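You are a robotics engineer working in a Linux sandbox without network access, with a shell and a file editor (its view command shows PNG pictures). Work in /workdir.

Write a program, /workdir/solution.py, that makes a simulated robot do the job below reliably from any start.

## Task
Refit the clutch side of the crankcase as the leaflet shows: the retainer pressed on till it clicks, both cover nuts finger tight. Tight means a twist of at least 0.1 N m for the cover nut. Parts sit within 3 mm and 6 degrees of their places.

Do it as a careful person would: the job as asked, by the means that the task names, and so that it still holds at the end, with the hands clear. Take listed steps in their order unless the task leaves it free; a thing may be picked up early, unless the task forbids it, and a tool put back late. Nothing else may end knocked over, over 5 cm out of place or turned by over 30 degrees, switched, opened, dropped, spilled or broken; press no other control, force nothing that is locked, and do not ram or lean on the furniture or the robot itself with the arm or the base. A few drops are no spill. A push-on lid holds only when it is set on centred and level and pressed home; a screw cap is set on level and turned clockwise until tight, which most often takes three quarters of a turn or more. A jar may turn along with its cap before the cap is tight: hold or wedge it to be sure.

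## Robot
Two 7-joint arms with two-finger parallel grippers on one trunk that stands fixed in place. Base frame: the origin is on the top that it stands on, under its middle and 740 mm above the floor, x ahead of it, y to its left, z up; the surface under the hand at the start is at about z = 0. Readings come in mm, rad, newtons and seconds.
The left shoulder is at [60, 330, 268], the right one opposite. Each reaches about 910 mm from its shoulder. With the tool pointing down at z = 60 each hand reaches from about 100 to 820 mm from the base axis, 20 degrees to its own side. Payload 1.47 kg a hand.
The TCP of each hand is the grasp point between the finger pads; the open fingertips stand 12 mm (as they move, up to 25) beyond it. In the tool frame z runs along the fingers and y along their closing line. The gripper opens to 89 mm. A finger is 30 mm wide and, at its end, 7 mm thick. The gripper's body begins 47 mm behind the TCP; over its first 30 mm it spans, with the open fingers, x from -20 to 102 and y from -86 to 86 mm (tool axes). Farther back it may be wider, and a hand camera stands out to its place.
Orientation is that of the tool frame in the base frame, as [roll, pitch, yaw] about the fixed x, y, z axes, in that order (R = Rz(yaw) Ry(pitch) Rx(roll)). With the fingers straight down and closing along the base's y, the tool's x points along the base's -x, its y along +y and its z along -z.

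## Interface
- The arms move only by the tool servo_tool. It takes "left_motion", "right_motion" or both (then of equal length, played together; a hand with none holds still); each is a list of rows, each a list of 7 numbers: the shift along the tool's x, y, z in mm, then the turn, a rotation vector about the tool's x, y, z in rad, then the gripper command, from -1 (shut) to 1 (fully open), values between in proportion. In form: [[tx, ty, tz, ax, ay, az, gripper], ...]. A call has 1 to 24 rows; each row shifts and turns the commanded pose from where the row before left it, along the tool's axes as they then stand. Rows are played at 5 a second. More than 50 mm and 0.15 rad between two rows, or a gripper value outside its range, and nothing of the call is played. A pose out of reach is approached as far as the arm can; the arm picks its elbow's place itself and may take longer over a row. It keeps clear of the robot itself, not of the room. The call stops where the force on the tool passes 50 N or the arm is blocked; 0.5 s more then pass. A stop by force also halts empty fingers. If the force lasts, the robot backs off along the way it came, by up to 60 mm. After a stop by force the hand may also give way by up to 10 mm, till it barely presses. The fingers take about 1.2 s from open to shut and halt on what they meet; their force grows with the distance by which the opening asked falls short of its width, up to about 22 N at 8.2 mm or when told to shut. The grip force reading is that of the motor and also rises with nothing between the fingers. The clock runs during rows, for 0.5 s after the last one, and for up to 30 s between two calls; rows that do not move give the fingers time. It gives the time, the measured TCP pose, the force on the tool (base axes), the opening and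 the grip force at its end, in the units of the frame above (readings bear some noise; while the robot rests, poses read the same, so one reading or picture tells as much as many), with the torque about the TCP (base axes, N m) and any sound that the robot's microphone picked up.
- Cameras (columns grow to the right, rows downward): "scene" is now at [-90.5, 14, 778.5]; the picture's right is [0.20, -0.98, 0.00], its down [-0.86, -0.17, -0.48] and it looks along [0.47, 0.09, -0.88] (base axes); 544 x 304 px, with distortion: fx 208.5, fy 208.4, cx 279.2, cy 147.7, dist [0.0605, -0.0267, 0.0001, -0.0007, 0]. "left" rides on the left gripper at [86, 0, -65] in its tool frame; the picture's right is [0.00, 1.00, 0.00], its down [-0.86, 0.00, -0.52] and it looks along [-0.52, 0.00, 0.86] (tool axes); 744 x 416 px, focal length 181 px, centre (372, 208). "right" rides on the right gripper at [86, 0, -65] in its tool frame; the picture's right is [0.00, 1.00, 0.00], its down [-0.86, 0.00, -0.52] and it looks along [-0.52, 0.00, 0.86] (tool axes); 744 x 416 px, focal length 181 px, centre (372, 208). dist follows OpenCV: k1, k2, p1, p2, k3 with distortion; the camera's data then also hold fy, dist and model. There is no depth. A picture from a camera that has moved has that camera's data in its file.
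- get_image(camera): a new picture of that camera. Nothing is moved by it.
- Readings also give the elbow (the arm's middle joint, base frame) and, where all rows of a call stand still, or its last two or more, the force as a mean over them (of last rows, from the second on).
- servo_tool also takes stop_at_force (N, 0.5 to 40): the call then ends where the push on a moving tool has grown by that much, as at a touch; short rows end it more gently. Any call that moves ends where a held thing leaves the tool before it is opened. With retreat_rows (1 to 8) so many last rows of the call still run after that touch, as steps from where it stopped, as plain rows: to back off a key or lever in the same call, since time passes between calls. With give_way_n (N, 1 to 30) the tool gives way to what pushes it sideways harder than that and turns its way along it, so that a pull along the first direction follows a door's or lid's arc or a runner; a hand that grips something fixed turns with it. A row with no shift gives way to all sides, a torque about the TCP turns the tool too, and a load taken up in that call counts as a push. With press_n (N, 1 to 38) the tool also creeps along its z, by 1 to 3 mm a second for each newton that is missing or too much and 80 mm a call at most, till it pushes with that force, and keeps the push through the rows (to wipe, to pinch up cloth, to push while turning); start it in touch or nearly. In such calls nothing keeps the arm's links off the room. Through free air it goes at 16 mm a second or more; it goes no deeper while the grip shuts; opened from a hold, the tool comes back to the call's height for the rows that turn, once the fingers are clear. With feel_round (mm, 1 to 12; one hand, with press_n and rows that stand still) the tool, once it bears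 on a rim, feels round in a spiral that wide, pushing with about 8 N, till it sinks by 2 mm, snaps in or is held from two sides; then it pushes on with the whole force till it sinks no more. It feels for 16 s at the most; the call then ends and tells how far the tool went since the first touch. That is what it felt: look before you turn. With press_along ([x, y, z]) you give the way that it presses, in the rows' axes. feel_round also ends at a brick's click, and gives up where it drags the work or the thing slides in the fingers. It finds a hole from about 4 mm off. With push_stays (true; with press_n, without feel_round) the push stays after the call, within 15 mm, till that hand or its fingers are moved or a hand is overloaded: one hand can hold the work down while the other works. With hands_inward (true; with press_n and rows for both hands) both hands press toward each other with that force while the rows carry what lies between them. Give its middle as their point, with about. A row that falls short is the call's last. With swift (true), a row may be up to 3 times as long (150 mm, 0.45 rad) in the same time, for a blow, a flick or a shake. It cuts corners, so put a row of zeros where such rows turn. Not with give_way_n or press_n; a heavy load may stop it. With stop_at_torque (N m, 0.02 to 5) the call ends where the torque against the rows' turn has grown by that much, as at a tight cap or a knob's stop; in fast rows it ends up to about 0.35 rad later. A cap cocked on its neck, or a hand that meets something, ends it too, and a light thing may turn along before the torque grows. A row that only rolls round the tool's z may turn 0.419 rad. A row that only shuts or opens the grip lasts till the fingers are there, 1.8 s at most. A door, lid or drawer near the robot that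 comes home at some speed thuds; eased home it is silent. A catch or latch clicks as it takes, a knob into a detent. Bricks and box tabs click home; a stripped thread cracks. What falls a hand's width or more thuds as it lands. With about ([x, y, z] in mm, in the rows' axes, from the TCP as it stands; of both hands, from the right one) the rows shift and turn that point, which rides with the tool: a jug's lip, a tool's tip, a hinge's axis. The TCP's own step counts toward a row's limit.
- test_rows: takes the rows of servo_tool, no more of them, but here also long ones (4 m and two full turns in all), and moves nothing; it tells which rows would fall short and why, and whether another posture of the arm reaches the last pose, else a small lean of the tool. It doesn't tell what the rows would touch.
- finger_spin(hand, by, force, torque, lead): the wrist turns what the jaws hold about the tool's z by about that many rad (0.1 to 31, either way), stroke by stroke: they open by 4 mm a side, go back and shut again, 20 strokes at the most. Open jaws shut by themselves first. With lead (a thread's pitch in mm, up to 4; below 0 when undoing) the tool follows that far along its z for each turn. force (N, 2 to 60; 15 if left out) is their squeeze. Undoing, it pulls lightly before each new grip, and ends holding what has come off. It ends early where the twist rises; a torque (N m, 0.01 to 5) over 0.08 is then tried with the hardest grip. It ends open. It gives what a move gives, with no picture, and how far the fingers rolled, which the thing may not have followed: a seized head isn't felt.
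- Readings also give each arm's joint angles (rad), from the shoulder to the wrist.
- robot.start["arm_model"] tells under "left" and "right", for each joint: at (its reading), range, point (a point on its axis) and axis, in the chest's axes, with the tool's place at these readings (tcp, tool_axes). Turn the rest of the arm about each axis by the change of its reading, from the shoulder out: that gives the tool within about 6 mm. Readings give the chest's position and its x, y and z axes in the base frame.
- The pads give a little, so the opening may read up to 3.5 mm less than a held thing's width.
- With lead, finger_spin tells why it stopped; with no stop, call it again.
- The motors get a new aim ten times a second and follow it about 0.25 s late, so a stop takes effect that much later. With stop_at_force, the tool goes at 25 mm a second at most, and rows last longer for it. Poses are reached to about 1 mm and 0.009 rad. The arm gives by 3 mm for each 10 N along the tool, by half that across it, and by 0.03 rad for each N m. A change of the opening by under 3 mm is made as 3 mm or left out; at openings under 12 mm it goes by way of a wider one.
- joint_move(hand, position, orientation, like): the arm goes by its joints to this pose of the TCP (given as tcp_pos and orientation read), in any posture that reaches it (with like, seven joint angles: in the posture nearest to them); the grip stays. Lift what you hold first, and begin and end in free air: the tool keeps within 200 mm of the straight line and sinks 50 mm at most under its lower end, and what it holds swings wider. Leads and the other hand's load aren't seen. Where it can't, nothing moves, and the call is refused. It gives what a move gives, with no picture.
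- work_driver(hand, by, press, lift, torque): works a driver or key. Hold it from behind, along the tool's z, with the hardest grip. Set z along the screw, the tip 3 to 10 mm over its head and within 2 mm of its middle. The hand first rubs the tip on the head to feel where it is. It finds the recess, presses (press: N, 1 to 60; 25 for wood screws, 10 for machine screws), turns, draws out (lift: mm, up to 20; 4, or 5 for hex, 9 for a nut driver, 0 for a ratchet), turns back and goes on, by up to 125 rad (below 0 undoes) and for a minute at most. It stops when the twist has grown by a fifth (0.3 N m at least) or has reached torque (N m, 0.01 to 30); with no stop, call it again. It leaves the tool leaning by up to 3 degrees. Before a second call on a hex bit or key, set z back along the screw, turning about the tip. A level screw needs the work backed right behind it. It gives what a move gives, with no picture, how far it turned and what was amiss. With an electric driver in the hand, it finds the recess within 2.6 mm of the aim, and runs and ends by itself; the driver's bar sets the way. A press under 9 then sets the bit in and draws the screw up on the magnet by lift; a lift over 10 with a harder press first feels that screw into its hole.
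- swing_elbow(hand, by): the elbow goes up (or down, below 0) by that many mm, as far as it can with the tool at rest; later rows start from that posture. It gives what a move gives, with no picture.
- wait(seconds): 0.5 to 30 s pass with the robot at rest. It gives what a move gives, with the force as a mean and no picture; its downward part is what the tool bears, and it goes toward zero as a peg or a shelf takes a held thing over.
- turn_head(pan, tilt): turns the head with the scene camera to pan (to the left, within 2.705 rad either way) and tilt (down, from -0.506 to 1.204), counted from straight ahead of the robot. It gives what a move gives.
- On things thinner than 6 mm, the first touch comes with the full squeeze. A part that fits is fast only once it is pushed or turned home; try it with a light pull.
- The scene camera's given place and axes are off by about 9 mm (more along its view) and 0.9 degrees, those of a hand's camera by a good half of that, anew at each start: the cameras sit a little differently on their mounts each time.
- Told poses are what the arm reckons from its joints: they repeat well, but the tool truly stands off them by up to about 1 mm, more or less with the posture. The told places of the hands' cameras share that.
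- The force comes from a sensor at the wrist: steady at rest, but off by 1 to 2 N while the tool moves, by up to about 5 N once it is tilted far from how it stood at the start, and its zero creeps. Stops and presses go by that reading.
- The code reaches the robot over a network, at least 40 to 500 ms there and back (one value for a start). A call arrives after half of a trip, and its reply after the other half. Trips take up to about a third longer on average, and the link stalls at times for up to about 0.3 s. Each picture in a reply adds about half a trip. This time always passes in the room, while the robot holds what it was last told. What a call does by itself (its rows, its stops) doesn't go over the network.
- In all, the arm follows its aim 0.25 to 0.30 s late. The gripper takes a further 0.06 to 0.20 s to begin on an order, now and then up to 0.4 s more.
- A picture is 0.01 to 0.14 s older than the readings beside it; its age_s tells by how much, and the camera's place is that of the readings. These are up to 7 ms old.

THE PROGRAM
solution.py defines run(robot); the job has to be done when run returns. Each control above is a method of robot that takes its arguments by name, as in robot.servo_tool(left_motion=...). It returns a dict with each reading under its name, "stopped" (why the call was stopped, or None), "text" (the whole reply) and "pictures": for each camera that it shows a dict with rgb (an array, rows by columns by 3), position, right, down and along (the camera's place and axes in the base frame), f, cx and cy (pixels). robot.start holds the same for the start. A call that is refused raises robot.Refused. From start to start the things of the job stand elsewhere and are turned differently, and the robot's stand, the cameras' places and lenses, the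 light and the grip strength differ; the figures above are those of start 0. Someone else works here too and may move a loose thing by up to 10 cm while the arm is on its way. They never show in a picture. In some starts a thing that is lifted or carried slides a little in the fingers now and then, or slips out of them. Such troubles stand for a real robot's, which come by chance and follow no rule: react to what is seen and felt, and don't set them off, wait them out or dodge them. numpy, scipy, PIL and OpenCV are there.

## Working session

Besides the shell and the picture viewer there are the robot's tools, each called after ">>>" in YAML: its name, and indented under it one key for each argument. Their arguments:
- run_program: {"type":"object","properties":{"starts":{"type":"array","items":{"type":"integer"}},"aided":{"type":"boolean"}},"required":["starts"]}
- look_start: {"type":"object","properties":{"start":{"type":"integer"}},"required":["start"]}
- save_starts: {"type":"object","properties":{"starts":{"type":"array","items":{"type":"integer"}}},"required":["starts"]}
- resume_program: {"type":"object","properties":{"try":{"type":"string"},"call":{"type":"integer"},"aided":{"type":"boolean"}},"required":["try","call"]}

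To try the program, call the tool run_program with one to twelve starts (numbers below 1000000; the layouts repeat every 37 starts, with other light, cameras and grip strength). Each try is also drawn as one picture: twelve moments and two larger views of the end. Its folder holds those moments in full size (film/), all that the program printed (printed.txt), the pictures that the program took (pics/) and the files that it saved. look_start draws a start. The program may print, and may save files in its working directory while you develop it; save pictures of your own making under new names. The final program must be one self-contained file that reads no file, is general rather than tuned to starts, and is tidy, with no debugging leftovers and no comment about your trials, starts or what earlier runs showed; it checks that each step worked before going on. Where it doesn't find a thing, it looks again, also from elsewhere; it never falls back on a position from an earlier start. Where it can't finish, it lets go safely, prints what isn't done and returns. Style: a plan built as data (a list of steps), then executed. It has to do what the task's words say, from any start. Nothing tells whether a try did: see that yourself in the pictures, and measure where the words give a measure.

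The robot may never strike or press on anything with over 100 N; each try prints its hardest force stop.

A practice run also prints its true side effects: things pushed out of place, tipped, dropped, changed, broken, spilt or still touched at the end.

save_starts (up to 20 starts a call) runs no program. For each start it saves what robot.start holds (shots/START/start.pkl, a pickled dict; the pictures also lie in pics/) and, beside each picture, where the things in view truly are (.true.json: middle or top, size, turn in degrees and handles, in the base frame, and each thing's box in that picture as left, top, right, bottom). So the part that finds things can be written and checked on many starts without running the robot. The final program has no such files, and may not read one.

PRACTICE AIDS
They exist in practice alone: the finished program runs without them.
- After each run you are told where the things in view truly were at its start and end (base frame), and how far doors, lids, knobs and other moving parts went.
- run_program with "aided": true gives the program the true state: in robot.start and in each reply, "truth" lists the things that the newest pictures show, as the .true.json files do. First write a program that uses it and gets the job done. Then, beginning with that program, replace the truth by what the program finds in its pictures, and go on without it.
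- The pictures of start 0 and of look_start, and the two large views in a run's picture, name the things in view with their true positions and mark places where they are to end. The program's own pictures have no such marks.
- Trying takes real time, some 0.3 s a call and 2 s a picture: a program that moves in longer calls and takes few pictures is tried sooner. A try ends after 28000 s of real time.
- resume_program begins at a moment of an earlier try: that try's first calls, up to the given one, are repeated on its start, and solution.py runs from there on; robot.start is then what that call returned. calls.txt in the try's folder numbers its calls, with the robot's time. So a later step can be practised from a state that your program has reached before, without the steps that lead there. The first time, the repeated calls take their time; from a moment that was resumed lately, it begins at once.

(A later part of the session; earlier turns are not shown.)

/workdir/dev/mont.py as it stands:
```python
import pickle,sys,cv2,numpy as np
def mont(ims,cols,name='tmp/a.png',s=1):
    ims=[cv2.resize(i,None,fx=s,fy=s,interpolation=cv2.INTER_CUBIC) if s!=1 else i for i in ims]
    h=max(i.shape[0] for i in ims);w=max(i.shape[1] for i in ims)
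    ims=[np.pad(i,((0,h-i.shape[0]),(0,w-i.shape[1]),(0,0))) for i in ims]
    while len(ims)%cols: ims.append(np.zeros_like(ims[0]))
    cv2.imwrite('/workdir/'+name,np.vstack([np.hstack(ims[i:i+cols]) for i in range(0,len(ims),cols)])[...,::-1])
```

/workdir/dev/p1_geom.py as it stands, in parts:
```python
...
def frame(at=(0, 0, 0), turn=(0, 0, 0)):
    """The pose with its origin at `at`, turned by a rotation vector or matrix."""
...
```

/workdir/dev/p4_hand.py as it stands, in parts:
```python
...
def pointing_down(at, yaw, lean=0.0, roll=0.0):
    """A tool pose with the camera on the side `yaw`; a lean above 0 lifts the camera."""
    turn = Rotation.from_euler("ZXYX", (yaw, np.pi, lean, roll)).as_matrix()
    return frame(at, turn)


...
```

```bash
cd /workdir; ls; ls dev; wc -l dev/*.py; cat dev/p1_geom.py
```

```text
dev
pics
runs
shots
solution.py
start0
tmp
__pycache__
ba0.py
base.py
dimfit.py
ex.py
fitcase.py
fitparts.py
mont.py
p1_geom.py
p2_shapes.py
p3_vision.py
p4_hand.py
t_case.py
t_map.py
util.py
v0.py
   43 dev/ba0.py
   90 dev/base.py
   69 dev/dimfit.py
   56 dev/ex.py
   31 dev/fitcase.py
   51 dev/fitparts.py
    7 dev/mont.py
  148 dev/p1_geom.py
   86 dev/p2_shapes.py
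  212 dev/p3_vision.py
   93 dev/p4_hand.py
   10 dev/t_case.py
   24 dev/t_map.py
   12 dev/util.py
   31 dev/v0.py
  963 total
import cv2
import numpy as np
from scipy import ndimage
from scipy.spatial.transform import Rotation

UP = np.array([0.0, 0.0, 1.0])


# ---------------------------------------------------------------- poses (4 x 4, mm)

def frame(at=(0, 0, 0), turn=(0, 0, 0)):
    """The pose with its origin at `at`, turned by a rotation vector or matrix."""
    pose = np.eye(4)
    turn = np.asarray(turn, float)
    pose[:3, :3] = turn if turn.ndim == 2 else cv2.Rodrigues(turn)[0]
    pose[:3, 3] = at
    return pose


def inverse(pose):
    return frame(-pose[:3, :3].T @ pose[:3, 3], pose[:3, :3].T)


def carry(pose, points):
    return np.asarray(points, float) @ pose[:3, :3].T + pose[:3, 3]


def nudged(pose, step):
    """The pose shifted by step[:3] and turned about its origin by step[3:], in the outer axes."""
    return frame(pose[:3, 3] + step[:3], frame(turn=step[3:6])[:3, :3] @ pose[:3, :3])


def shifted(pose, by):
    return frame(pose[:3, 3] + by, pose[:3, :3])


def rotvec(matrix):
    return Rotation.from_matrix(matrix[:3, :3]).as_rotvec()


def heading(vector):
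    return float(np.arctan2(vector[1], vector[0]))


def tilt_of(pose):
    return float(np.arccos(np.clip(pose[2, 2], -1, 1)))


def wrap(angle, period=2 * np.pi):
    return (angle + period / 2) % period - period / 2


def norm(vector):
    return np.linalg.norm(vector, axis=-1)


def polygon(radius, sides, at=(0, 0), phase=0.0):
    angle = phase + np.arange(sides) * 2 * np.pi / sides
    return np.c_[np.cos(angle), np.sin(angle)] * radius + at


def mirrored(half):
    """A counter-clockwise outline from its corners at y > 0, given by falling x."""
    return np.array(list(half) + [(x, -y) for x, y in reversed(half)], float)


# ---------------------------------------------------------------- shapes

class Shape:
    """The edges that a camera sees of a thing, and the convex solids that hide them."""

    def __init__(self, pitch):
        self.pitch = pitch
        self.edges = np.zeros((0, 7))        # point, tangent, shade
        self.flanks = np.zeros((0, 4))       # point on a round solid's axis, radius
        self.solids = []                     # outline, foot, top

    def _add(self, points, tangents, z, dark):
        rows = np.zeros((len(points), 7))
        rows[:, :2], rows[:, 2], rows[:, 3:5], rows[:, 6] = points, z, tangents, dark
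        self.edges = np.vstack([self.edges, rows])
        return self

    def line(self, a, b, z, dark=0, gap=0.0):
        a, b = np.asarray(a, float), np.asarray(b, float)
        length = norm(b - a)
        if length <= 2 * gap:
            return self
        count = max(1, round((length - 2 * gap) / self.pitch))
        along = gap + (np.arange(count) + 0.5) / count * (length - 2 * gap)
        return self._add(a + np.outer(along, b - a) / length, (b - a) / length, z, dark)

    def outline(self, corners, z, dark=0, gap=0.0):
        for a, b in zip(corners, np.roll(corners, -1, axis=0)):
            self.line(a, b, z, dark, gap)
        return self

    def circle(self, radius, z, at=(0, 0), dark=0, count=None, arc=(0, 2 * np.pi)):
        count = count or max(8, round((arc[1] - arc[0]) * radius / self.pitch))
        angle = arc[0] + (np.arange(count) + 0.5) / count * (arc[1] - arc[0])
        out = np.c_[np.cos(angle), np.sin(angle)]
        return self._add(out * radius + at, out[:, ::-1] * (-1, 1), z, dark)

    def block(self, corners, foot, top):
        self.solids.append((np.asarray(corners, float), foot, top))
        return self

    def rod(self, radius, foot, top, at=(0, 0), flanks=True):
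        count = round((top - foot) / self.pitch) if flanks else 0
        rows = [(*at, foot + (k + 0.5) / count * (top - foot), radius) for k in range(count)]
        self.flanks = np.vstack([self.flanks, np.reshape(rows, (-1, 4))])
        return self.block(polygon(radius, 16, at), foot, top)

    def hides(self, points, eye, skin=0.3):
        """Which of the points a solid hides from the eye; all in the shape's frame."""
        hidden = np.zeros(len(points), bool)
        for corners, foot, top in self.solids:
            side = np.roll(corners, -1, axis=0) - corners
            out = np.c_[side[:, 1], -side[:, 0], np.zeros(len(side))] / norm(side)[:, None]
            limit = np.r_[(out[:, :2] * corners).sum(1), top, -foot] - skin
            out = np.vstack([out, UP, -UP])
            room, rate = limit - points @ out.T, (eye - points) @ out.T
            when = room / np.where(np.abs(rate) < 1e-9, 1e-9, rate)
            enter = np.where(rate <= -1e-9, when, 0).max(1)
            hidden |= enter < np.where(rate > -1e-9, when, 1).min(1)
        return hidden

    def seen_from(self, eye):
        """The edges that show from the eye, with the flanks of the round solids."""
        rows = [self.edges]
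        toward = eye[:2] - self.flanks[:, :2]
        across = np.c_[-toward[:, 1], toward[:, 0]] / (norm(toward)[:, None] + 1e-9)
        steep = norm(toward) < 0.2 * np.abs(eye[2] - self.flanks[:, 2])
        for side in (1, -1):
            flank = np.zeros((len(toward), 7))
            flank[:, :3], flank[:, 5] = self.flanks[:, :3], 1
            flank[:, :2] += side * across * self.flanks[:, 3:]
            rows.append(flank[~steep])
        rows = np.vstack(rows)
        return rows[self.shows(rows, eye)]

    def shows(self, rows, eye):
        side_in_view = np.cross(eye - rows[:, :3], rows[:, 3:6])[:, 2] > 0
        return ~self.hides(rows[:, :3], eye) & ~(side_in_view & (np.abs(rows[:, 6]) == 2))

    def corners(self):
        return np.vstack([np.c_[corners, np.full(len(corners), z)]
                          for corners, foot, top in self.solids for z in (foot, top)])
```

```bash
cd /workdir; cat dev/p2_shapes.py; cat dev/p3_vision.py
```

```text
from p1_geom import *
#---
# Shades of an edge: the outline's inside is DARK or LIGHT against its outside. Twice that
# marks an edge that shows only against the background, not against its own side face.
DARK, LIGHT = 1, -1
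STUDS = (70.0, 110.0)
BASE_PLATE = mirrored([(180, 70), (-74.4, 70)])
DECK = mirrored([(145, 36), (36.5, 55.7), (-43, 55.7), (-65.8, 30.8)])
PAD = mirrored([(137.9, 23.6), (48.4, 30.5)])
LEDGE = mirrored([(-49.9, 28.9), (-64.2, 28.9)])
BOLTS = [(x, y) for x in (-64.9, 168.1) for y in (-58.1, 58.1)]
COVER = np.array([(135, -20.1), (135, 20.1), (25.2, 44.2), (-63.1, 50.2),
                  (-63.1, -23.9), (-37.1, -48), (15, -48)])
SIDE_PLATE = mirrored([(44.9, 20), (-43, 28)])


def crankcase():
    """Origin on the bench under the crankshaft, x toward the studs."""
    shape = Shape(3.5)
    shape.block(BASE_PLATE, 0, 5.8).outline(BASE_PLATE, 5.8, 2 * DARK, 2).outline(BASE_PLATE, 0, DARK, 2)
    shape.block(DECK, 6, 49.7).outline(DECK, 49.7, 2 * LIGHT, 10)
    shape.block(PAD, 50, 68.4).outline(PAD, 68.4, gap=6)
    shape.block(LEDGE, 50, 69.7).outline(LEDGE, 69.7, gap=2)
    shape.outline([(57.2, 12.1), (94.9, 12.1), (94.9, 15.3), (57.2, 15.3)], 69, DARK, 0.5)
    for at in BOLTS:
        shape.circle(8.1, 7.9, at, LIGHT, 14)
    for at in [(x, y) for x in (-45, 42) for y in (-44.1, 44.1)]:
        shape.circle(3.3, 53.7, at, DARK, 12)
    for start in np.arange(3) * 2 * np.pi / 3:
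        shape.circle(26.7, 62.5, dark=DARK, count=14, arc=(start + 0.25, start + 1.84))
        shape.circle(16.7, 62.5, dark=DARK, count=7, arc=(start + 0.4, start + 1.7))
    shape.rod(26.7, 50, 62.5, flanks=False).rod(5.9, 65, 79).rod(3.8, 79, 84.2, flanks=False)
    for x in STUDS:
        shape.rod(3.6, 71, 83, (x, 0)).rod(3.9, 86, 102, (x, 0))
    return shape


def needle_bearing():
    shape = Shape(1.4).rod(7.6, 0, 14)
    return shape.circle(7.9, 14, dark=LIGHT).circle(5.95, 14, dark=DARK).circle(7.8, 0)


def clutch_drum():
    shape = Shape(2.0).rod(29.9, 0, 13.8).circle(28.9, 13.8).circle(29.9, 0, dark=DARK)
    shape.rod(10.3, 13.8, 25, flanks=False).circle(8.2, 25, dark=DARK, count=30)
    for angle in np.arange(6) * np.pi / 3:
        spline = carry(frame(turn=UP * angle), [(10.9, -0.8, 0), (12.7, -0.8, 0), (12.7, 0.8, 0), (10.9, 0.8, 0)])
        shape.circle(10.4, 25, dark=LIGHT, count=4, arc=(angle + 0.25, angle + 0.8))
        for a, b in zip(spline[:-1, :2], spline[1:, :2]):
            shape.line(a, b, 25, LIGHT)
    return shape


def rim_sprocket():
    shape = Shape(1.6).rod(18, 0, 8.6).circle(18, 8.6, dark=2 * DARK).circle(18, 0, dark=DARK)
    for angle in (np.arange(6) + 0.5) * np.pi / 3:
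        tooth = carry(frame(turn=UP * angle), [(13.0, -4.7, 0), (10.6, -4, 0), (10.6, 4, 0), (13.0, 4.7, 0)])
        shape.circle(13.6, 8.6, dark=LIGHT, count=2, arc=(angle + 0.39, angle + 0.66))
        for a, b in zip(tooth[:-1, :2], tooth[1:, :2]):
            shape.line(a, b, 8.6, LIGHT)
    return shape


def retainer():
    shape = Shape(1.6).rod(12.5, 0, 1.2, flanks=False).circle(12.5, 1.2)
    return shape.rod(7.4, 1.2, 9.6).circle(7.1, 9.6).circle(7.5, 1.2)


def side_plate():
    shape = Shape(2.5).block(SIDE_PLATE, 0, 2).outline(SIDE_PLATE, 2, gap=5)
    return shape.circle(4.2, 2, (-20, 0), count=14).circle(4.2, 2, (20, 0), count=14)


def sprocket_cover():
    """Origin under the middle of the boss."""
    shape = Shape(3.5).block(COVER, 0, 22.5).outline(COVER, 22.5, gap=5).outline(COVER, 0, gap=5)
    shape.rod(25.1, 22.5, 33.4, flanks=False).circle(25.1, 33.4).circle(17.8, 34.6, dark=DARK)
    for x in STUDS:
        shape.circle(4.25, 22.5, (x, 0), DARK, 14)
    return shape


def cover_nut():
    head = polygon(7.2, 6, phase=np.pi / 6)
    shape = Shape(1.2).rod(8.3, 0, 1.2, flanks=False).circle(8.3, 1.2, dark=LIGHT)
    return shape.block(head, 1.2, 11.8).outline(head, 11.8, LIGHT, 0.6).circle(3.85, 11.8, dark=DARK)
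from p2_shapes import *
#---
# ---------------------------------------------------------------- pictures

MOUNT = frame((86.1, 0, -64.8), Rotation.from_euler("xyz", (-0.5436, 0, np.pi / 2)).as_matrix())


def tip_reach(opening):
    """How far the fingertips stand beyond the TCP at this opening."""
    return float(np.sqrt(55.0 ** 2 - (opening / 2 - 8.5) ** 2) - 29.6)


def gripper_shape(opening):
    """Fingers, links and body in the tool's frame, a little larger than they are."""
    shape, tip, half = Shape(1), tip_reach(opening), opening / 2
    for side in (1, -1):
        for wide, inner, outer, back, front in ((11, 0, 8, 20, 1), (17, 0, 14, 50, -12), (20, -2, 44, 110, -38)):
            y = sorted((side * (half + inner - 1), side * (half + outer)))
            shape.block([(wide, y[0]), (wide, y[1]), (-wide, y[1]), (-wide, y[0])], tip - back, tip + front)
    return shape.block(mirrored([(42, 70), (-40, 70)]), -150, -44)


class Shot:
    """A hand camera's picture. `hand.eye` corrects the camera's told place on its mount."""

    def __init__(self, hand, picture, opening):
        self.hand, self.focal = hand, picture["f"]
        self.centre = np.array([picture["cx"], picture["cy"]]) - 0.5
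        axes = np.array([picture["right"], picture["down"], picture["along"]]).T
        self.told = frame(picture["position"], Rotation.from_matrix(axes).as_matrix())
        self.tool = self.told @ inverse(MOUNT)
        self.rgb = np.asarray(picture["rgb"], np.float32)
        self.size = np.array(self.rgb.shape[1::-1])
        self.gripper = gripper_shape(opening)
        self.screens = []                    # shapes, with their poses, that may be in the way
        self._fields = {}

    @property
    def camera(self):
        return self.told @ self.hand.eye

    def pixels(self, points, camera=None):
        local = carry(inverse(self.camera if camera is None else camera), points)
        return local[..., :2] / np.maximum(local[..., 2:], 1.0) * self.focal + self.centre

    def open_to(self, points):
        """Which points are in the picture with nothing in front of them."""
        pixels, eye = self.pixels(points), self.camera[:3, 3]
        free = ((pixels > 3) & (pixels < self.size - 4)).all(-1)
        for shape, pose in [(self.gripper, self.tool)] + self.screens:
            into = inverse(pose)
            free[free] = ~shape.hides(carry(into, points[free]), carry(into, eye))
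        return free

    def edges(self, shape, pose):
        """The edges in view: points in the shape's frame, inward normals in the picture, shades."""
        rows = shape.seen_from(carry(inverse(pose), self.camera[:3, 3]))
        rows = rows[self.open_to(carry(pose, rows[:, :3]))]
        along = self.pixels(carry(pose, rows[:, :3] + 0.1 * rows[:, 3:6])) - self.pixels(carry(pose, rows[:, :3]))
        along /= norm(along)[:, None] + 1e-9
        from_above = (self.camera[:3, 3] - carry(pose, rows[:, :3])) @ pose[:3, 2] > 0
        return rows[:, :3], along[:, ::-1] * (1, -1), np.sign(rows[:, 6]) * from_above

    def field(self, blur):
        """Per pixel: the direction of the edge there (as a double angle) and the way to the light."""
        if blur not in self._fields:
            smooth = cv2.GaussianBlur(np.sqrt(self.rgb + 8) * 20, (0, 0), 0.6 + 0.2 * blur)
            gx, gy = cv2.Sobel(smooth, -1, 1, 0) / 8, cv2.Sobel(smooth, -1, 0, 1) / 8
            xx, yy, xy = (gx * gx).mean(2), (gy * gy).mean(2), (gx * gy).mean(2)
            power = xx + yy + 16
            field = np.dstack([(xx - yy) / power, 2 * xy / power, gx.mean(2) / power ** 0.5, gy.mean(2) / power ** 0.5])
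            self._fields[blur] = cv2.GaussianBlur(field, (0, 0), blur) if blur else field
        return self._fields[blur]

    def nearest_edges(self, pixels, normals, shades, span):
        """Offset along each normal to the best edge within `span` pixels, and its strength."""
        steps = np.arange(-span - 1.5, span + 1.6, 0.5)
        line = pixels[:, None] + steps[:, None] * normals[:, None]
        aside = (normals[:, ::-1] * (-0.7, 0.7))[:, None]
        profile = sum(sample(self.rgb, line + k * aside, cv2.INTER_CUBIC) for k in (-1, 0, 1)) / 3
        slope, steps = profile[:, 2:] - profile[:, :-2], steps[1:-1]
        size = np.sqrt((slope ** 2).mean(2))
        wrong = shades[:, None] * slope.mean(2) > 0.5 * size
        peaks = (size[:, 1:-1] >= size[:, 2:]) & (size[:, 1:-1] > size[:, :-2]) & ~wrong[:, 1:-1]
        merit = peaks * size[:, 1:-1] * np.exp(-(steps[1:-1] / span) ** 2)
        best, row = merit.argmax(1) + 1, np.arange(len(pixels))
        before, peak, after = (size[row, best + k] for k in (-1, 0, 1))
        offset = steps[best] + 0.25 * (before - after) / np.minimum(before - 2 * peak + after, -1e-6)
        return np.clip(offset, -span - 1, span + 1), np.clip((peak - 3) / 14, 0, 1) * (merit.max(1) > 0)


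def sample(image, pixels, how=cv2.INTER_LINEAR):
    return cv2.remap(image, np.asarray(pixels, np.float32), None, how)


def agreement(shape, pose, shots, shifts=((0, 0, 0),), blur=0):
    """For each shift of the pose, how well the shape's edges agree with the pictures (up to 1)."""
    shifts = np.asarray(shifts, float)
    total, count = np.zeros(len(shifts)), 0.1 * len(shape.edges)
    for shot in shots:
        points, normals, shades = shot.edges(shape, pose)
        if len(points):
            field = sample(shot.field(blur), shot.pixels(carry(pose, points) + shifts[:, None]))
            nx, ny = normals.T
            lined = field[..., 0] * (nx * nx - ny * ny) + field[..., 1] * 2 * nx * ny
            shaded = -shades * (field[..., 2] * nx + field[..., 3] * ny)
            total += np.where(shades != 0, 0.6 * lined + 0.4 * shaded, lined).sum(1)
            count += len(points)
    return total / count


def square_of_shifts(half, step):
    ticks = np.arange(-round(half / step), round(half / step) + 1) * step
    return np.array([(x, y, 0.0) for x in ticks for y in ticks])


def best_match(shape, poses, shots, shifts, blur, keep=1):
    """The poses that agree best with the pictures, each at its best shift."""
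    found = []
    for pose in poses:
        scores = agreement(shape, pose, shots, shifts, blur)
        found.append((scores.max(), shifted(pose, shifts[scores.argmax()])))
    return sorted(found, key=lambda match: -match[0])[:keep]


def adjust(shape, shots, place, spread, spans):
    """Least squares on the edges. place(x) gives the shape's pose and the cameras' poses for
    the unknowns x, which are expected to be zero to within `spread`."""
    spread = np.asarray(spread, float)
    free, x = np.flatnonzero(spread), np.zeros(len(spread))
    for span in spans:
        pose, cameras = place(x)
        targets = []
        for k, shot in enumerate(shots):
            points, normals, shades = shot.edges(shape, pose)
            if len(points):
                pixels = shot.pixels(carry(pose, points), cameras[k])
                offset, weight = shot.nearest_edges(pixels, normals, shades, span)
                targets.append((k, points, normals, (pixels * normals).sum(1) + offset, weight))
        if not targets:
            break

        def misses(x):
            pose, cameras = place(x)
            return np.concatenate([(shots[k].pixels(carry(pose, points), cameras[k]) * normals).sum(1) - aim
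                                   for k, points, normals, aim, _ in targets])

        strength, miss = np.concatenate([target[4] for target in targets]), misses(x)
        slopes = np.array([misses(x + 0.01 * spread * (np.arange(len(x)) == k)) - miss for k in free]).T / 0.01
        step = np.zeros(len(free))
        for _ in range(3):
            weight = strength / (1 + ((miss + slopes @ step) / (0.3 * span)) ** 2)
            step = -np.linalg.solve(slopes.T @ (slopes * weight[:, None]) + np.eye(len(free)),
                                    slopes.T @ (weight * miss) + x[free] / spread[free])
        x[free] += step * spread[free]
    return x


def refine(shape, pose, shots, spread, spans=(2.5, 2, 1.5, 1.5)):
    """The pose fitted to the pictures; `spread` bounds its shifts and turns in base axes."""
    cameras = [shot.camera for shot in shots]
    return nudged(pose, adjust(shape, shots, lambda x: (nudged(pose, x), cameras), spread, spans))


# ---------------------------------------------------------------- the crankcase

CASE = crankcase()


def top_view(shot, xs, ys, z):
    """The picture laid on the level z, and where it shows that level."""
    points = np.dstack(np.meshgrid(xs, ys, indexing="ij") + (np.full((len(xs), len(ys)), z),))
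    pixels = shot.pixels(points)
    return sample(shot.rgb, pixels), ((pixels > 2) & (pixels < shot.size - 3)).all(-1)


def find_crankcase(shot):
    """Score and pose of the best match, tried at each dark disc on grey."""
    xs, ys = np.arange(-100, 900, 3.0), np.arange(-900, 900, 3.0)
    view, seen = top_view(shot, xs, ys, 58.0)
    light = np.log(view.mean(2) + 10)
    grey = np.clip(1 - 3 * np.ptp(view, axis=2) / (view.max(2) + 10), 0, 1) * seen
    radius = 3 * np.hypot(*np.mgrid[-14:15, -14:15])
    disc, ring = ((a < radius) & (radius < b) for a, b in ((8, 24), (33, 43)))

    def mean(image, where):
        return cv2.filter2D(image, -1, where / where.sum())

    merit = (mean(light, ring) - mean(light, disc)) * mean(grey, ring) * mean(grey, disc)
    peaks = np.argwhere(merit == ndimage.maximum_filter(merit, 15))
    found = []
    for i, j in peaks[np.argsort(-merit[tuple(peaks.T)])[:5]]:
        poses = [frame((xs[i], ys[j], 0), UP * yaw) for yaw in np.radians(np.arange(0, 360, 4))]
        pose = best_match(CASE, poses, [shot], square_of_shifts(9, 3), 1.5)[0][1]
        pose = refine(CASE, pose, [shot], (10, 10, 5, 0, 0, 0.1), (3, 2, 1.5))
        found.append((agreement(CASE, pose, [shot])[0], pose))
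    return max(found, key=lambda match: match[0])


def calibrate(hand, case, shots, spread=1.0):
    """Fits the camera's place on its mount along with the crankcase, which stands on the bench."""
    eye = hand.eye
    case = frame((*case[:2, 3], 0), UP * heading(case[:, 0]))

    def place(x):
        mount = eye @ frame(x[6:9], x[9:12])
        return nudged(case, x), [nudged(shot.told, x[12 + 6 * k:18 + 6 * k]) @ mount for k, shot in enumerate(shots)]

    bounds = np.r_[8, 8, 0, 0, 0, 0.05, spread * np.repeat((6, 0.012), 3), np.tile(np.repeat((0.3, 0.001), 3), len(shots))]
    x = adjust(CASE, shots, place, bounds, (8, 5, 3, 2, 1.5, 1.5) if spread == 1 else (2, 1.5))
    hand.eye = eye @ frame(x[6:9], x[9:12])
    return nudged(case, x)
```

```bash
cd /workdir; cat dev/p4_hand.py; cat dev/ex.py; cat solution.py; cat dev/util.py
```

```text
from p3_vision import *
#---
# ---------------------------------------------------------------- the hands

FULL_OPENING = 89.0
WRIST_BACK, WRIST_ASIDE = 247.0, 76.0        # from the TCP to the wrist's middle


def pointing_down(at, yaw, lean=0.0, roll=0.0):
    """A tool pose with the camera on the side `yaw`; a lean above 0 lifts the camera."""
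    turn = Rotation.from_euler("ZXYX", (yaw, np.pi, lean, roll)).as_matrix()
    return frame(at, turn)


class Hand:
    def __init__(self, robot, name):
        self.robot, self.name = robot, name
        start = robot.start
        chest = frame(start["chest position"], np.transpose(start["chest axes"]))
        self.shoulder = carry(chest, start["arm_model"][name]["point"][1])
        self.eye, self.offset, self.asked = np.eye(4), np.zeros(3), FULL_OPENING
        self.note(start)

    def note(self, reply):
        def reading(what):
            return np.array(reply[f"{self.name}_{what}"], float)

        self.pose = frame(reading("tcp_pos") + self.offset, Rotation.from_euler("xyz", reading("orientation")).as_matrix())
        self.opening, self.force = float(reading("gripper_width")), reading("wrist_force")
        self.joints, self.elbow = reading("joint angles"), reading("elbow")
        return reply

    def look(self):
        """A new picture; the camera's place also tells the tool's pose most exactly."""
        shot = Shot(self, self.robot.get_image(camera=self.name)["pictures"][self.name], self.opening)
        self.offset += shot.tool[:3, 3] - self.pose[:3, 3]
        self.pose = shot.tool
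        return shot

    def to_arm(self, pose):
        """A pose as the arm sees it: radius, bearing and height from the shoulder's axis,
        the tool's turn from there, and its lean."""
        out = pose[:3, 3] - self.shoulder
        bearing = heading(out)
        axis = np.cross(-UP, pose[:3, 2])
        lean = axis / (norm(axis) + 1e-12) * np.arccos(np.clip(-pose[2, 2], -1, 1))
        turn = wrap(heading(frame(turn=-lean)[:3, :3] @ pose[:3, 0]) - bearing)
        return np.r_[norm(out[:2]), bearing, pose[2, 3], turn, (frame(turn=-UP * bearing)[:3, :3] @ lean)[:2]]

    def from_arm(self, state):
        radius, bearing, z, turn = state[:4]
        local = frame((radius, 0, z), (*state[4:], 0)) @ pointing_down((0, 0, 0), turn)
        return frame((*self.shoulder[:2], 0), UP * bearing) @ local

    def swing(self, start, end):
        """Poses from one to the other round the shoulder, so the wrist never winds up."""
        a, b = self.to_arm(start), self.to_arm(end)
        change = np.abs(b - a)
        length = norm(np.array([change[0], change[1] * max(a[0], b[0]), change[2]]))
        turn = abs(b[1] + b[3] - a[1] - a[3]) + norm(change[4:]) + change[1] * max(norm(a[4:]), norm(b[4:]))
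        count = int(max(length / 44, turn / 0.135)) + 1
        return [self.from_arm(a + (b - a) * (k + 1) / count) for k in range(count)]

    def straight(self, start, end, step=44.0):
        shift, turn = end[:3, 3] - start[:3, 3], rotvec(end[:3, :3] @ start[:3, :3].T)
        count = int(max(norm(shift) / step, norm(turn) / 0.135)) + 1
        return [nudged(start, np.r_[shift, turn] * (k + 1) / count) for k in range(count)]

    def rows(self, poses, start=None):
        poses = [self.pose if start is None else start] + list(poses)
        steps = [inverse(a) @ b for a, b in zip(poses, poses[1:])]
        grip = float(np.clip(2 * self.asked / FULL_OPENING - 1, -1, 1))
        return [[*map(float, step[:3, 3]), *map(float, rotvec(step)), grip] for step in steps]

    def play(self, poses, rest=1, **options):
        """Runs through the poses, then rests for some rows. Tells whether it got to the end."""
        poses = list(poses)
        rows = self.rows(poses + (poses[-1:] or [self.pose]) * rest)
        for first in range(0, len(rows), 24):
            self.reply = self.note(self.robot.servo_tool(**{self.name + "_motion": rows[first:first + 24]}, **options))
            if self.reply["stopped"] or "out of reach" in self.reply["text"]:
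                return False
        return True

    def move(self, end, step=44.0, rest=1, **options):
        return self.play(self.straight(self.pose, end, step), rest, **options)

    def set_opening(self, opening):
        self.asked = opening
        self.play([], rest=2)

    def tips(self):
        return carry(self.pose, (0, 0, tip_reach(self.opening)))
from p4_hand import *
import pickle
np.set_printoptions(precision=2,suppress=True,linewidth=200)
LOG=[]
def look(h,tag=''):
    s=h.look();LOG.append(dict(tag=tag,hand=h.name,told=s.told,rgb=s.rgb.astype(np.uint8),eye=h.eye.copy(),opening=h.opening));pickle.dump(LOG,open('log.pkl','wb'));return s
def say(h,tag=''):
    extra=[l for l in h.reply['text'].split('\n') if not l.startswith(('time','left_','right_','chest','head','left joints','right joints','stops so'))]
    print(tag,'tcp',h.pose[:3,3],'F',h.force,'w',h.opening,'ff',h.reply[h.name+'_finger_force'],'t',h.reply['time'],extra)
def hop(h,end,z=170):
    a=h.pose.copy();a[2,3]=max(z,a[2,3]);b=end.copy();b[2,3]=max(z,b[2,3])
    ok=h.play(h.straight(h.pose,a)+h.swing(a,b)+h.straight(b,end),2)
    if not ok: say(h,'HOP FAILED')
def cam_at(h,target,yaw,back,z,lean=0):
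    T=pointing_down((0,0,0),yaw,lean);c=np.array([target[0]+back*np.cos(yaw),target[1]+back*np.sin(yaw),z])
    return shifted(T,c-(T@MOUNT)[:3,3])
def setup(robot):
    L,R=Hand(robot,'left'),Hand(robot,'right')
    case=max((find_crankcase(Shot(h,robot.start['pictures'][h.name],89)) for h in (L,R)),key=lambda m:m[0])[1]
    st=R.to_arm(R.pose);st[0]=230;st[2]=620;R.play(R.swing(R.pose,R.from_arm(st)));say(R,'park');print(R.joints,R.elbow)
    mid=carry(case,(50,0,0));az=heading(mid-L.shoulder);shots=[]
    sg=np.sign(L.to_arm(L.pose)[3])
    for t in (1.9*sg,0,-1.9*sg):
        hop(L,cam_at(L,mid,az+t,50,230));shots.append(look(L,'cal'))
    case=find_crankcase(shots[1])[1]
    case=calibrate(L,case,shots);print('case',case[:3,3],np.degrees(heading(case[:,0])),'eye',L.eye[:3,3],rotvec(L.eye)*1e3,[agreement(CASE,case,[s]) for s in shots])
    return L,R,case
def show(T): return '%s rv %s'%(T[:3,3],np.degrees(rotvec(T)))
SH=dict(bearing=needle_bearing(),drum=clutch_drum(),sprocket=rim_sprocket(),retainer=retainer(),plate=side_plate(),cover=sprocket_cover(),nut=cover_nut())
def tpose(t):
    T=frame((*t['centre'][:2],t['foot_top_z'][0]),UP*np.radians(t['yaw']))
    n=t['name'].split()[-1]
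    return T@frame((-35.8,-1,0)) if n=='cover' else T
def pick(h,name,P,yaw,width,tipz,gap=14,off=(0,0,0)):
    sh=SH[name];h.asked=min(89,width+gap)
    def G(P,dz=0): return pointing_down(carry(P,off)+UP*(tipz+tip_reach(width)+dz),yaw)
    shots=[]
    hop(h,G(P,75)@frame((-75,0,0)));shots.append(look(h,name+' a'))
    h.move(G(P,35),rest=2);shots.append(look(h,name+' b'))
    P0=P;P=best_match(sh,[P],shots,square_of_shifts(4,.5),0)[0][1]
    P=refine(sh,P,shots,(2,2,1,0,0,.05));print(name,'seen',show(P),'d',P[:3,3]-P0[:3,3],agreement(sh,P,shots))
    h.move(G(P,8));h.move(G(P),step=10,stop_at_force=6,rest=2);say(h,'down');s=look(h,name+' open')
    print('  at grasp',show(inverse(s.tool)@P),'refit',show(inverse(s.tool)@refine(sh,P,[s],(1,1,0,0,0,.05))))
    held=inverse(h.pose)@P;held[1,3]=0
    h.set_opening(0);say(h,'shut')
    h.move(shifted(h.pose,UP*40),rest=2);say(h,'lift');s=look(h,name+' held')
    P=refine(sh,s.tool@held,[s],(1,1,.1,.02,.02,.05));print('  held',show(held),'->',show(inverse(s.tool)@P),agreement(sh,P,[s]))
    return inverse(s.tool)@P
def align(h,name,held,case,goal,n=2):
    sh=SH[name]
    for i in range(n):
        s=look(h,name+' hover');P=refine(sh,s.tool@held,[s],(.5,.5,.05,.005,.005,.02));s.screens=[(sh,P)]
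        c=refine(CASE,case,[s],(1,1,.3,.001,.001,.002));held=inverse(s.tool)@P
        print('  hover: part in case',show(inverse(c)@P),'case d',c[:3,3]-case[:3,3],agreement(sh,P,[Shot.__new__(Shot)][:0]+[s])[0].round(2),agreement(CASE,c,[s]))
        h.move(c@goal@inverse(held),rest=2)
    return held,c
import sys; sys.path.insert(0,'/workdir/dev')
from ex import *
def run(robot):
    L,R,case=setup(robot)
    T={t['name'].split()[-1]:tpose(t) for t in robot.start['truth']}
    cy=heading(case[:,0])
    # fingertip reach by touching the bench
    spot=carry(case,(60,-150,0))
    for w in (89,60,36,15,0):
        L.asked=w;hop(L,pointing_down(spot+UP*33,cy+np.pi),z=170 if w==89 else 0);look(L,'fingers')
        L.move(shifted(L.pose,-UP*30),step=1.5,stop_at_force=3);say(L,'touch %d'%w)
    def sink(name,held,c,depth):
        for i in range(depth//2):
            ok=L.move(shifted(L.pose,-UP*2),step=1,stop_at_force=4,rest=2)
            print('    z',(inverse(c)@L.pose@held)[:3,3],L.force,L.reply['stopped'])
            if not ok: break
    for name,w,tipz,z0,depth in [('bearing',16,6,87,26),('drum',60,4,76,26)]:
        P=T[name];az=heading(P[:3,3]-L.shoulder)
        held=pick(L,name,P,az,w,tipz)
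        G=pointing_down((0,0,0),cy+np.pi);goal=inverse(case)@G@held;goal=frame((0,0,z0),UP*heading(goal[:,0]))
        hop(L,case@goal@inverse(held));held,c=align(L,name,held,case,goal)
        sink(name,held,c,depth);look(L,name+' sunk')
        L.set_opening(w+14);L.move(shifted(L.pose,UP*35),rest=2);s=look(L,name+' done')
        print([t for t in robot.get_image(camera='left')['truth'] if name in t['name']])
import pickle,json,sys
sys.path.insert(0,'/workdir/dev')
import numpy as np
from mont import mont
np.set_printoptions(precision=2,suppress=True,linewidth=200)
class H:
    def __init__(s): s.eye=np.eye(4)
def truth(s):
    th={}
    for c in ['scene','right','left']:
        for t in json.load(open(f'/workdir/shots/{s%37}/pics/000_{c}.true.json'))['things']: th[t['name'],tuple(t['centre'])]=t
    return list(th.values())
```

```bash
cd /workdir; python - <<'E'
import re
p='dev/p4_hand.py';s=open(p).read()
s=s.replace('''    turn = Rotation.from_euler("ZXYX", (yaw, np.pi, lean, roll)).as_matrix()
    return frame(at, turn)''','''    return frame(at, Rotation.from_euler("ZYX", (yaw, -lean, np.pi + roll)).as_matrix())''')
open(p,'w').write(s)
E
cd dev; python -c "
from p4_hand import *
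print(pointing_down((0,0,0),0,0.3).round(2));print(pointing_down((0,0,0),0,0,.3).round(2))"
```

```text
[[ 0.96 -0.    0.3   0.  ]
 [ 0.   -1.   -0.    0.  ]
 [ 0.3   0.   -0.96  0.  ]
 [ 0.    0.    0.    1.  ]]
[[ 1.    0.    0.    0.  ]
 [ 0.   -0.96  0.3   0.  ]
 [ 0.   -0.3  -0.96  0.  ]
 [ 0.    0.    0.    1.  ]]
```

>>> run_program:
  starts: [32]
  aided: true

```text
start 32: the program ran to its end; ended at 141 s after 87 calls; force stops 2, the hardest at 62 N; side effects: none; picture: runs/009_start32/film.png
truly, at the start (base frame, mm): needle bearing middle [565.0, 540.0, 15.0], turned 72.0 degrees; clutch drum middle [466.0, 651.0, 13.0], turned -161.0 degrees; rim sprocket middle [603.0, 590.0, 14.0], turned -145.0 degrees; steel side plate middle [294.0, 450.0, 23.0], turned -108.0 degrees; sprocket cover middle [372.0, 143.0, 18.0], turned -125.0 degrees; push-on retainer middle [599.0, 677.0, 5.0], turned 136.0 degrees; cover nut middle [268.0, 184.0, 6.0], turned 169.0 degrees; cover nut middle [215.0, 201.0, 6.0], turned -141.0 degrees; narrow parts board middle [281.0, 408.0, 11.0], turned -108.0 degrees
truly, at the end (base frame, mm): needle bearing middle [565.0, 540.0, 15.0], turned 72.0 degrees; clutch drum middle [535.0, 460.0, 68.0], turned -155.0 degrees; rim sprocket middle [603.0, 590.0, 14.0], turned -145.0 degrees; steel side plate middle [294.0, 450.0, 23.0], turned -108.0 degrees; sprocket cover middle [372.0, 143.0, 18.0], turned -125.0 degrees; cover nut middle [268.0, 184.0, 6.0], turned 169.0 degrees; square parts board middle [706.0, 588.0, 8.0], turned -143.0 degrees; clutch leaflet middle [769.0, 317.0, 133.0], turned -128.0 degrees; narrow parts board middle [281.0, 408.0, 11.0], turned -108.0 degrees
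  0.46 -128.78] case d [ 0.16 -2.65  0.2 ] 0.0 [0.51]
  hover: part in case [-0.12 -0.24 86.33] rv [   0.13   -0.46 -128.27] case d [ 0.06 -2.77  0.16] -0.05 [0.54]
    z [-0.45  0.09 85.47] [-0.1  0.   0.2] None
    z [ 0.33  0.05 83.57] [-0.2  0.   0. ] None
    z [ 0.18 -0.12 81.47] [ 0.2 -0.2  0. ] None
    z [ 0.11  0.12 79.17] [ 0.1 -0.3  0.2] None
    z [ 0.11 -0.02 77.07] [-0.2 -0.2  0.3] None
    z [-0.1   0.05 75.27] [ 0.  -0.2  0.3] None
    z [ 0.04  0.05 72.77] [-0.1 -0.2  0.2] None
    z [ 0.11  0.12 70.97] [-0.3 -0.1  0.2] None
    z [ 0.32  0.05 68.67] [ 0.  -0.2  0.3] None
    z [ 0.03  0.05 66.77] [-0.3 -0.4  0.2] None
    z [ 0.03  0.05 64.47] [-0.2  0.1  0. ] None
    z [ 0.03  0.33 62.67] [-0.3 -0.2  0.2] None
    z [-0.25  0.33 60.67] [-0.1 -0.2  0.1] None
[{'name': 'needle bearing', 'centre': [565.0, 540.0, 15.0], 'size': [16.0, 16.0, 14.0], 'yaw': 72.0, 'tilt': 0, 'foot_top_z': [8.0, 22.0]}]
drum seen [463.22 648.68  -0.91] rv [  -0.     -0.   -160.47] d [-2.78 -2.32 -0.91] [0.71]
down tcp [463.07 648.68  24.84] F [-0.3  0.1  0.1] w 73.7 ff 0.0 t 107.1 []
  at grasp [ 0.04  0.38 26.25] rv [  29.15 -177.59   -0.58] refit [-0.08  0.21 26.25] rv [  28.6  -177.68   -0.58]
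shut tcp [463.29 649.31  25.73] F [ 0.  -0.5  2.2] w 59.5 ff 27.3 t 109.5 []
lift tcp [463.49 649.31  65.23] F [-0.2  0.  -0.8] w 59.5 ff 27.1 t 110.8 []
  held [ 0.04  0.   26.25] rv [  29.15 -177.59   -0.58] -> [ 0.96 -0.68 26.33] rv [  30.6  -177.28    0.16] [0.58]
  hover: part in case [-2.22 -1.91 75.27] rv [  0.18  -0.25 -19.9 ] case d [ 0.39 -2.84  0.11] 0.43 [0.37]
  hover: part in case [-1.12 -0.51 76.03] rv [ -0.24  -0.46 -19.38] case d [ 0.28 -2.85  0.18] 0.43 [0.37]
    z [ 0.24  0.11 74.04] [-0.2 -0.2 -0.9] None
    z [ 0.1   0.11 72.14] [-0.3 -0.3 -0.9] None
    z [ 0.29  0.41 69.93] [-0.1 -0.1 -0.7] None
    z [ 0.22  0.48 67.73] [-0.3  0.1 -0.8] None
    z [ 0.08  0.62 65.73] [ 0.  -0.1 -0.9] None
    z [ 0.25  0.49 64.44] [1.6 0.8 0.8] None
    z [-0.05  0.24 62.43] [0.3 1.8 0.1] None
    z [-0.38  0.47 60.43] [1.9 1.7 0.2] None
    z [-0.45  0.26 58.13] [2.1 1.8 0.2] None
    z [-0.75 -0.01 56.23] [1.2 2.5 1.9] None
    z [-0.7   0.01 56.23] [0.4 0.7 0.7] stopped in row 5 (left hand): the force on the tool changed by as much as was asked; the commanded pose now lies on the row's line, as far along as the tool got
[{'name': 'clutch drum', 'centre': [535.0, 460.0, 68.0], 'size': [60.0, 60.0, 25.0], 'yaw': -155.0, 'tilt': 0, 'foot_top_z': [55.0, 80.0]}]
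```

```bash
cd /workdir; cut -c1-330 runs/009_start32/printed.txt | head -32; ls runs/009_start32 runs/009_start32/pics
```

```text
park tcp [ 208.5 -155.5  619.1] F [ 0.   0.  -0.2] w 88.8 ff 0.2 t 9.4 []
[ 0.74 -0.27  0.07  1.03  0.03  2.38 -2.31] [  37.  -345.8  564.1]
case [532.85 461.16   0.  ] -134.94634814312593 eye [ 0.92  1.87 -7.46] [ 2.47 -1.23 -1.98] [array([0.15]), array([0.64]), array([0.32])]
touch 89 tcp [384.21 525.84  12.32] F [ 0.  -0.3  0.3] w 88.8 ff 0.1 t 35.9 ["stopped in row 17 (left hand): the force on the tool changed by as much as was asked; the commanded pose now lies on the row's line, as far along as the tool got"]
HOP FAILED tcp [384.41 523.34  32.52] F [-0.1 -0.2 -0.1] w 58.8 ff 0.5 t 37.7 ['stopped in row 4 (left hand): the held thing left the tool; the commanded pose is now the measured one']
touch 60 tcp [384.56 523.57  20.88] F [-0.4 -0.1  0.8] w 61.2 ff 0.1 t 40.9 ["stopped in row 11 (left hand): the force on the tool changed by as much as was asked; the commanded pose now lies on the row's line, as far along as the tool got"]
touch 36 tcp [383.95 524.15  24.53] F [-0.3  0.   0.4] w 35.5 ff 0.1 t 46.3 ["stopped in row 8 (left hand): the force on the tool changed by as much as was asked; the commanded pose now lies on the row's line, as far along as the tool got"]
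touch 15 tcp [384.22 524.88  25.04] F [-0.4 -0.5  0.7] w 14.4 ff 0.0 t 51.0 ["stopped in row 8 (left hand): the force on the tool changed by as much as was asked; the commanded pose now lies on the row's line, as far along as the tool got"]
touch 0 tcp [384.61 525.19  24.04] F [-0.9 -0.5  1. ] w 0.0 ff 20.8 t 55.8 ["stopped in row 8 (left hand): the force on the tool changed by as much as was asked; the commanded pose now lies on the row's line, as far along as the tool got"]
bearing seen [561.37 538.86   7.06] rv [ 0.    0.   72.22] d [-3.63 -1.14 -0.94] [0.79]
down tcp [538.1  518.58  78.78] F [-0.8 -1.3  0.5] w 30.0 ff 0.4 t 63.2 ["stopped in row 2 (left hand): the force on the tool changed by as much as was asked; the commanded pose now lies on the row's line, as far along as the tool got"]
  at grasp [ 30.89 -10.44  71.16] rv [162.07 -77.8   -2.29] refit [ 30.84 -10.67  71.16] rv [162.   -77.95  -2.29]
shut tcp [537.6  519.42  79.54] F [ 0.  -0.2 -0.1] w 0.0 ff 22.0 t 65.2 []
lift tcp [537.5  519.72 119.44] F [-0.2  0.  -0.2] w 0.0 ff 21.6 t 66.5 []
  held [30.89  0.   71.16] rv [162.07 -77.8   -2.29] -> [31.33  1.23 71.16] rv [-162.09   78.03    2.43] [-0.03]
  hover: part in case [-1.99 -2.23 87.48] rv [   0.1     0.46 -128.78] case d [ 0.16 -2.65  0.2 ] 0.0 [0.51]
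  hover: part in case [-0.12 -0.24 86.33] rv [   0.13   -0.46 -128.27] case d [ 0.06 -2.77  0.16] -0.05 [0.54]
    z [-0.45  0.09 85.47] [-0.1  0.   0.2] None
    z [ 0.33  0.05 83.57] [-0.2  0.   0. ] None
    z [ 0.18 -0.12 81.47] [ 0.2 -0.2  0. ] None
    z [ 0.11  0.12 79.17] [ 0.1 -0.3  0.2] None
    z [ 0.11 -0.02 77.07] [-0.2 -0.2  0.3] None
    z [-0.1   0.05 75.27] [ 0.  -0.2  0.3] None
    z [ 0.04  0.05 72.77] [-0.1 -0.2  0.2] None
    z [ 0.11  0.12 70.97] [-0.3 -0.1  0.2] None
    z [ 0.32  0.05 68.67] [ 0.  -0.2  0.3] None
    z [ 0.03  0.05 66.77] [-0.3 -0.4  0.2] None
    z [ 0.03  0.05 64.47] [-0.2  0.1  0. ] None
    z [ 0.03  0.33 62.67] [-0.3 -0.2  0.2] None
    z [-0.25  0.33 60.67] [-0.1 -0.2  0.1] None
[{'name': 'needle bearing', 'centre': [565.0, 540.0, 15.0], 'size': [16.0, 16.0, 14.0], 'yaw': 72.0, 'tilt': 0, 'foot_top_z': [8.0, 22.0]}]
drum seen [463.22 648.68  -0.91] rv [  -0.     -0.   -160.47] d [-2.78 -2.32 -0.91] [0.71]
runs/009_start32:
calls.txt
film
film.png
log.pkl
pics
printed.txt
solution.py

runs/009_start32/pics:
000_left.json
000_left.png
000_right.json
000_right.png
000_scene.json
000_scene.png
004_left.json
004_left.png
007_left.json
007_left.png
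009_left.json
009_left.png
014_left.json
014_left.png
018_left.json
018_left.png
022_left.json
022_left.png
025_left.json
025_left.png
029_left.json
029_left.png
033_left.json
033_left.png
035_left.json
035_left.png
038_left.json
038_left.png
042_left.json
042_left.png
044_left.json
044_left.png
047_left.json
047_left.png
066_left.json
066_left.png
070_left.json
070_left.png
071_left.json
071_left.png
073_left.json
073_left.png
076_left.json
076_left.png
079_left.json
079_left.png
083_left.json
083_left.png
085_left.json
085_left.png
087_left.json
087_left.png
103_left.json
103_left.png
107_left.json
107_left.png
108_left.json
108_left.png
```

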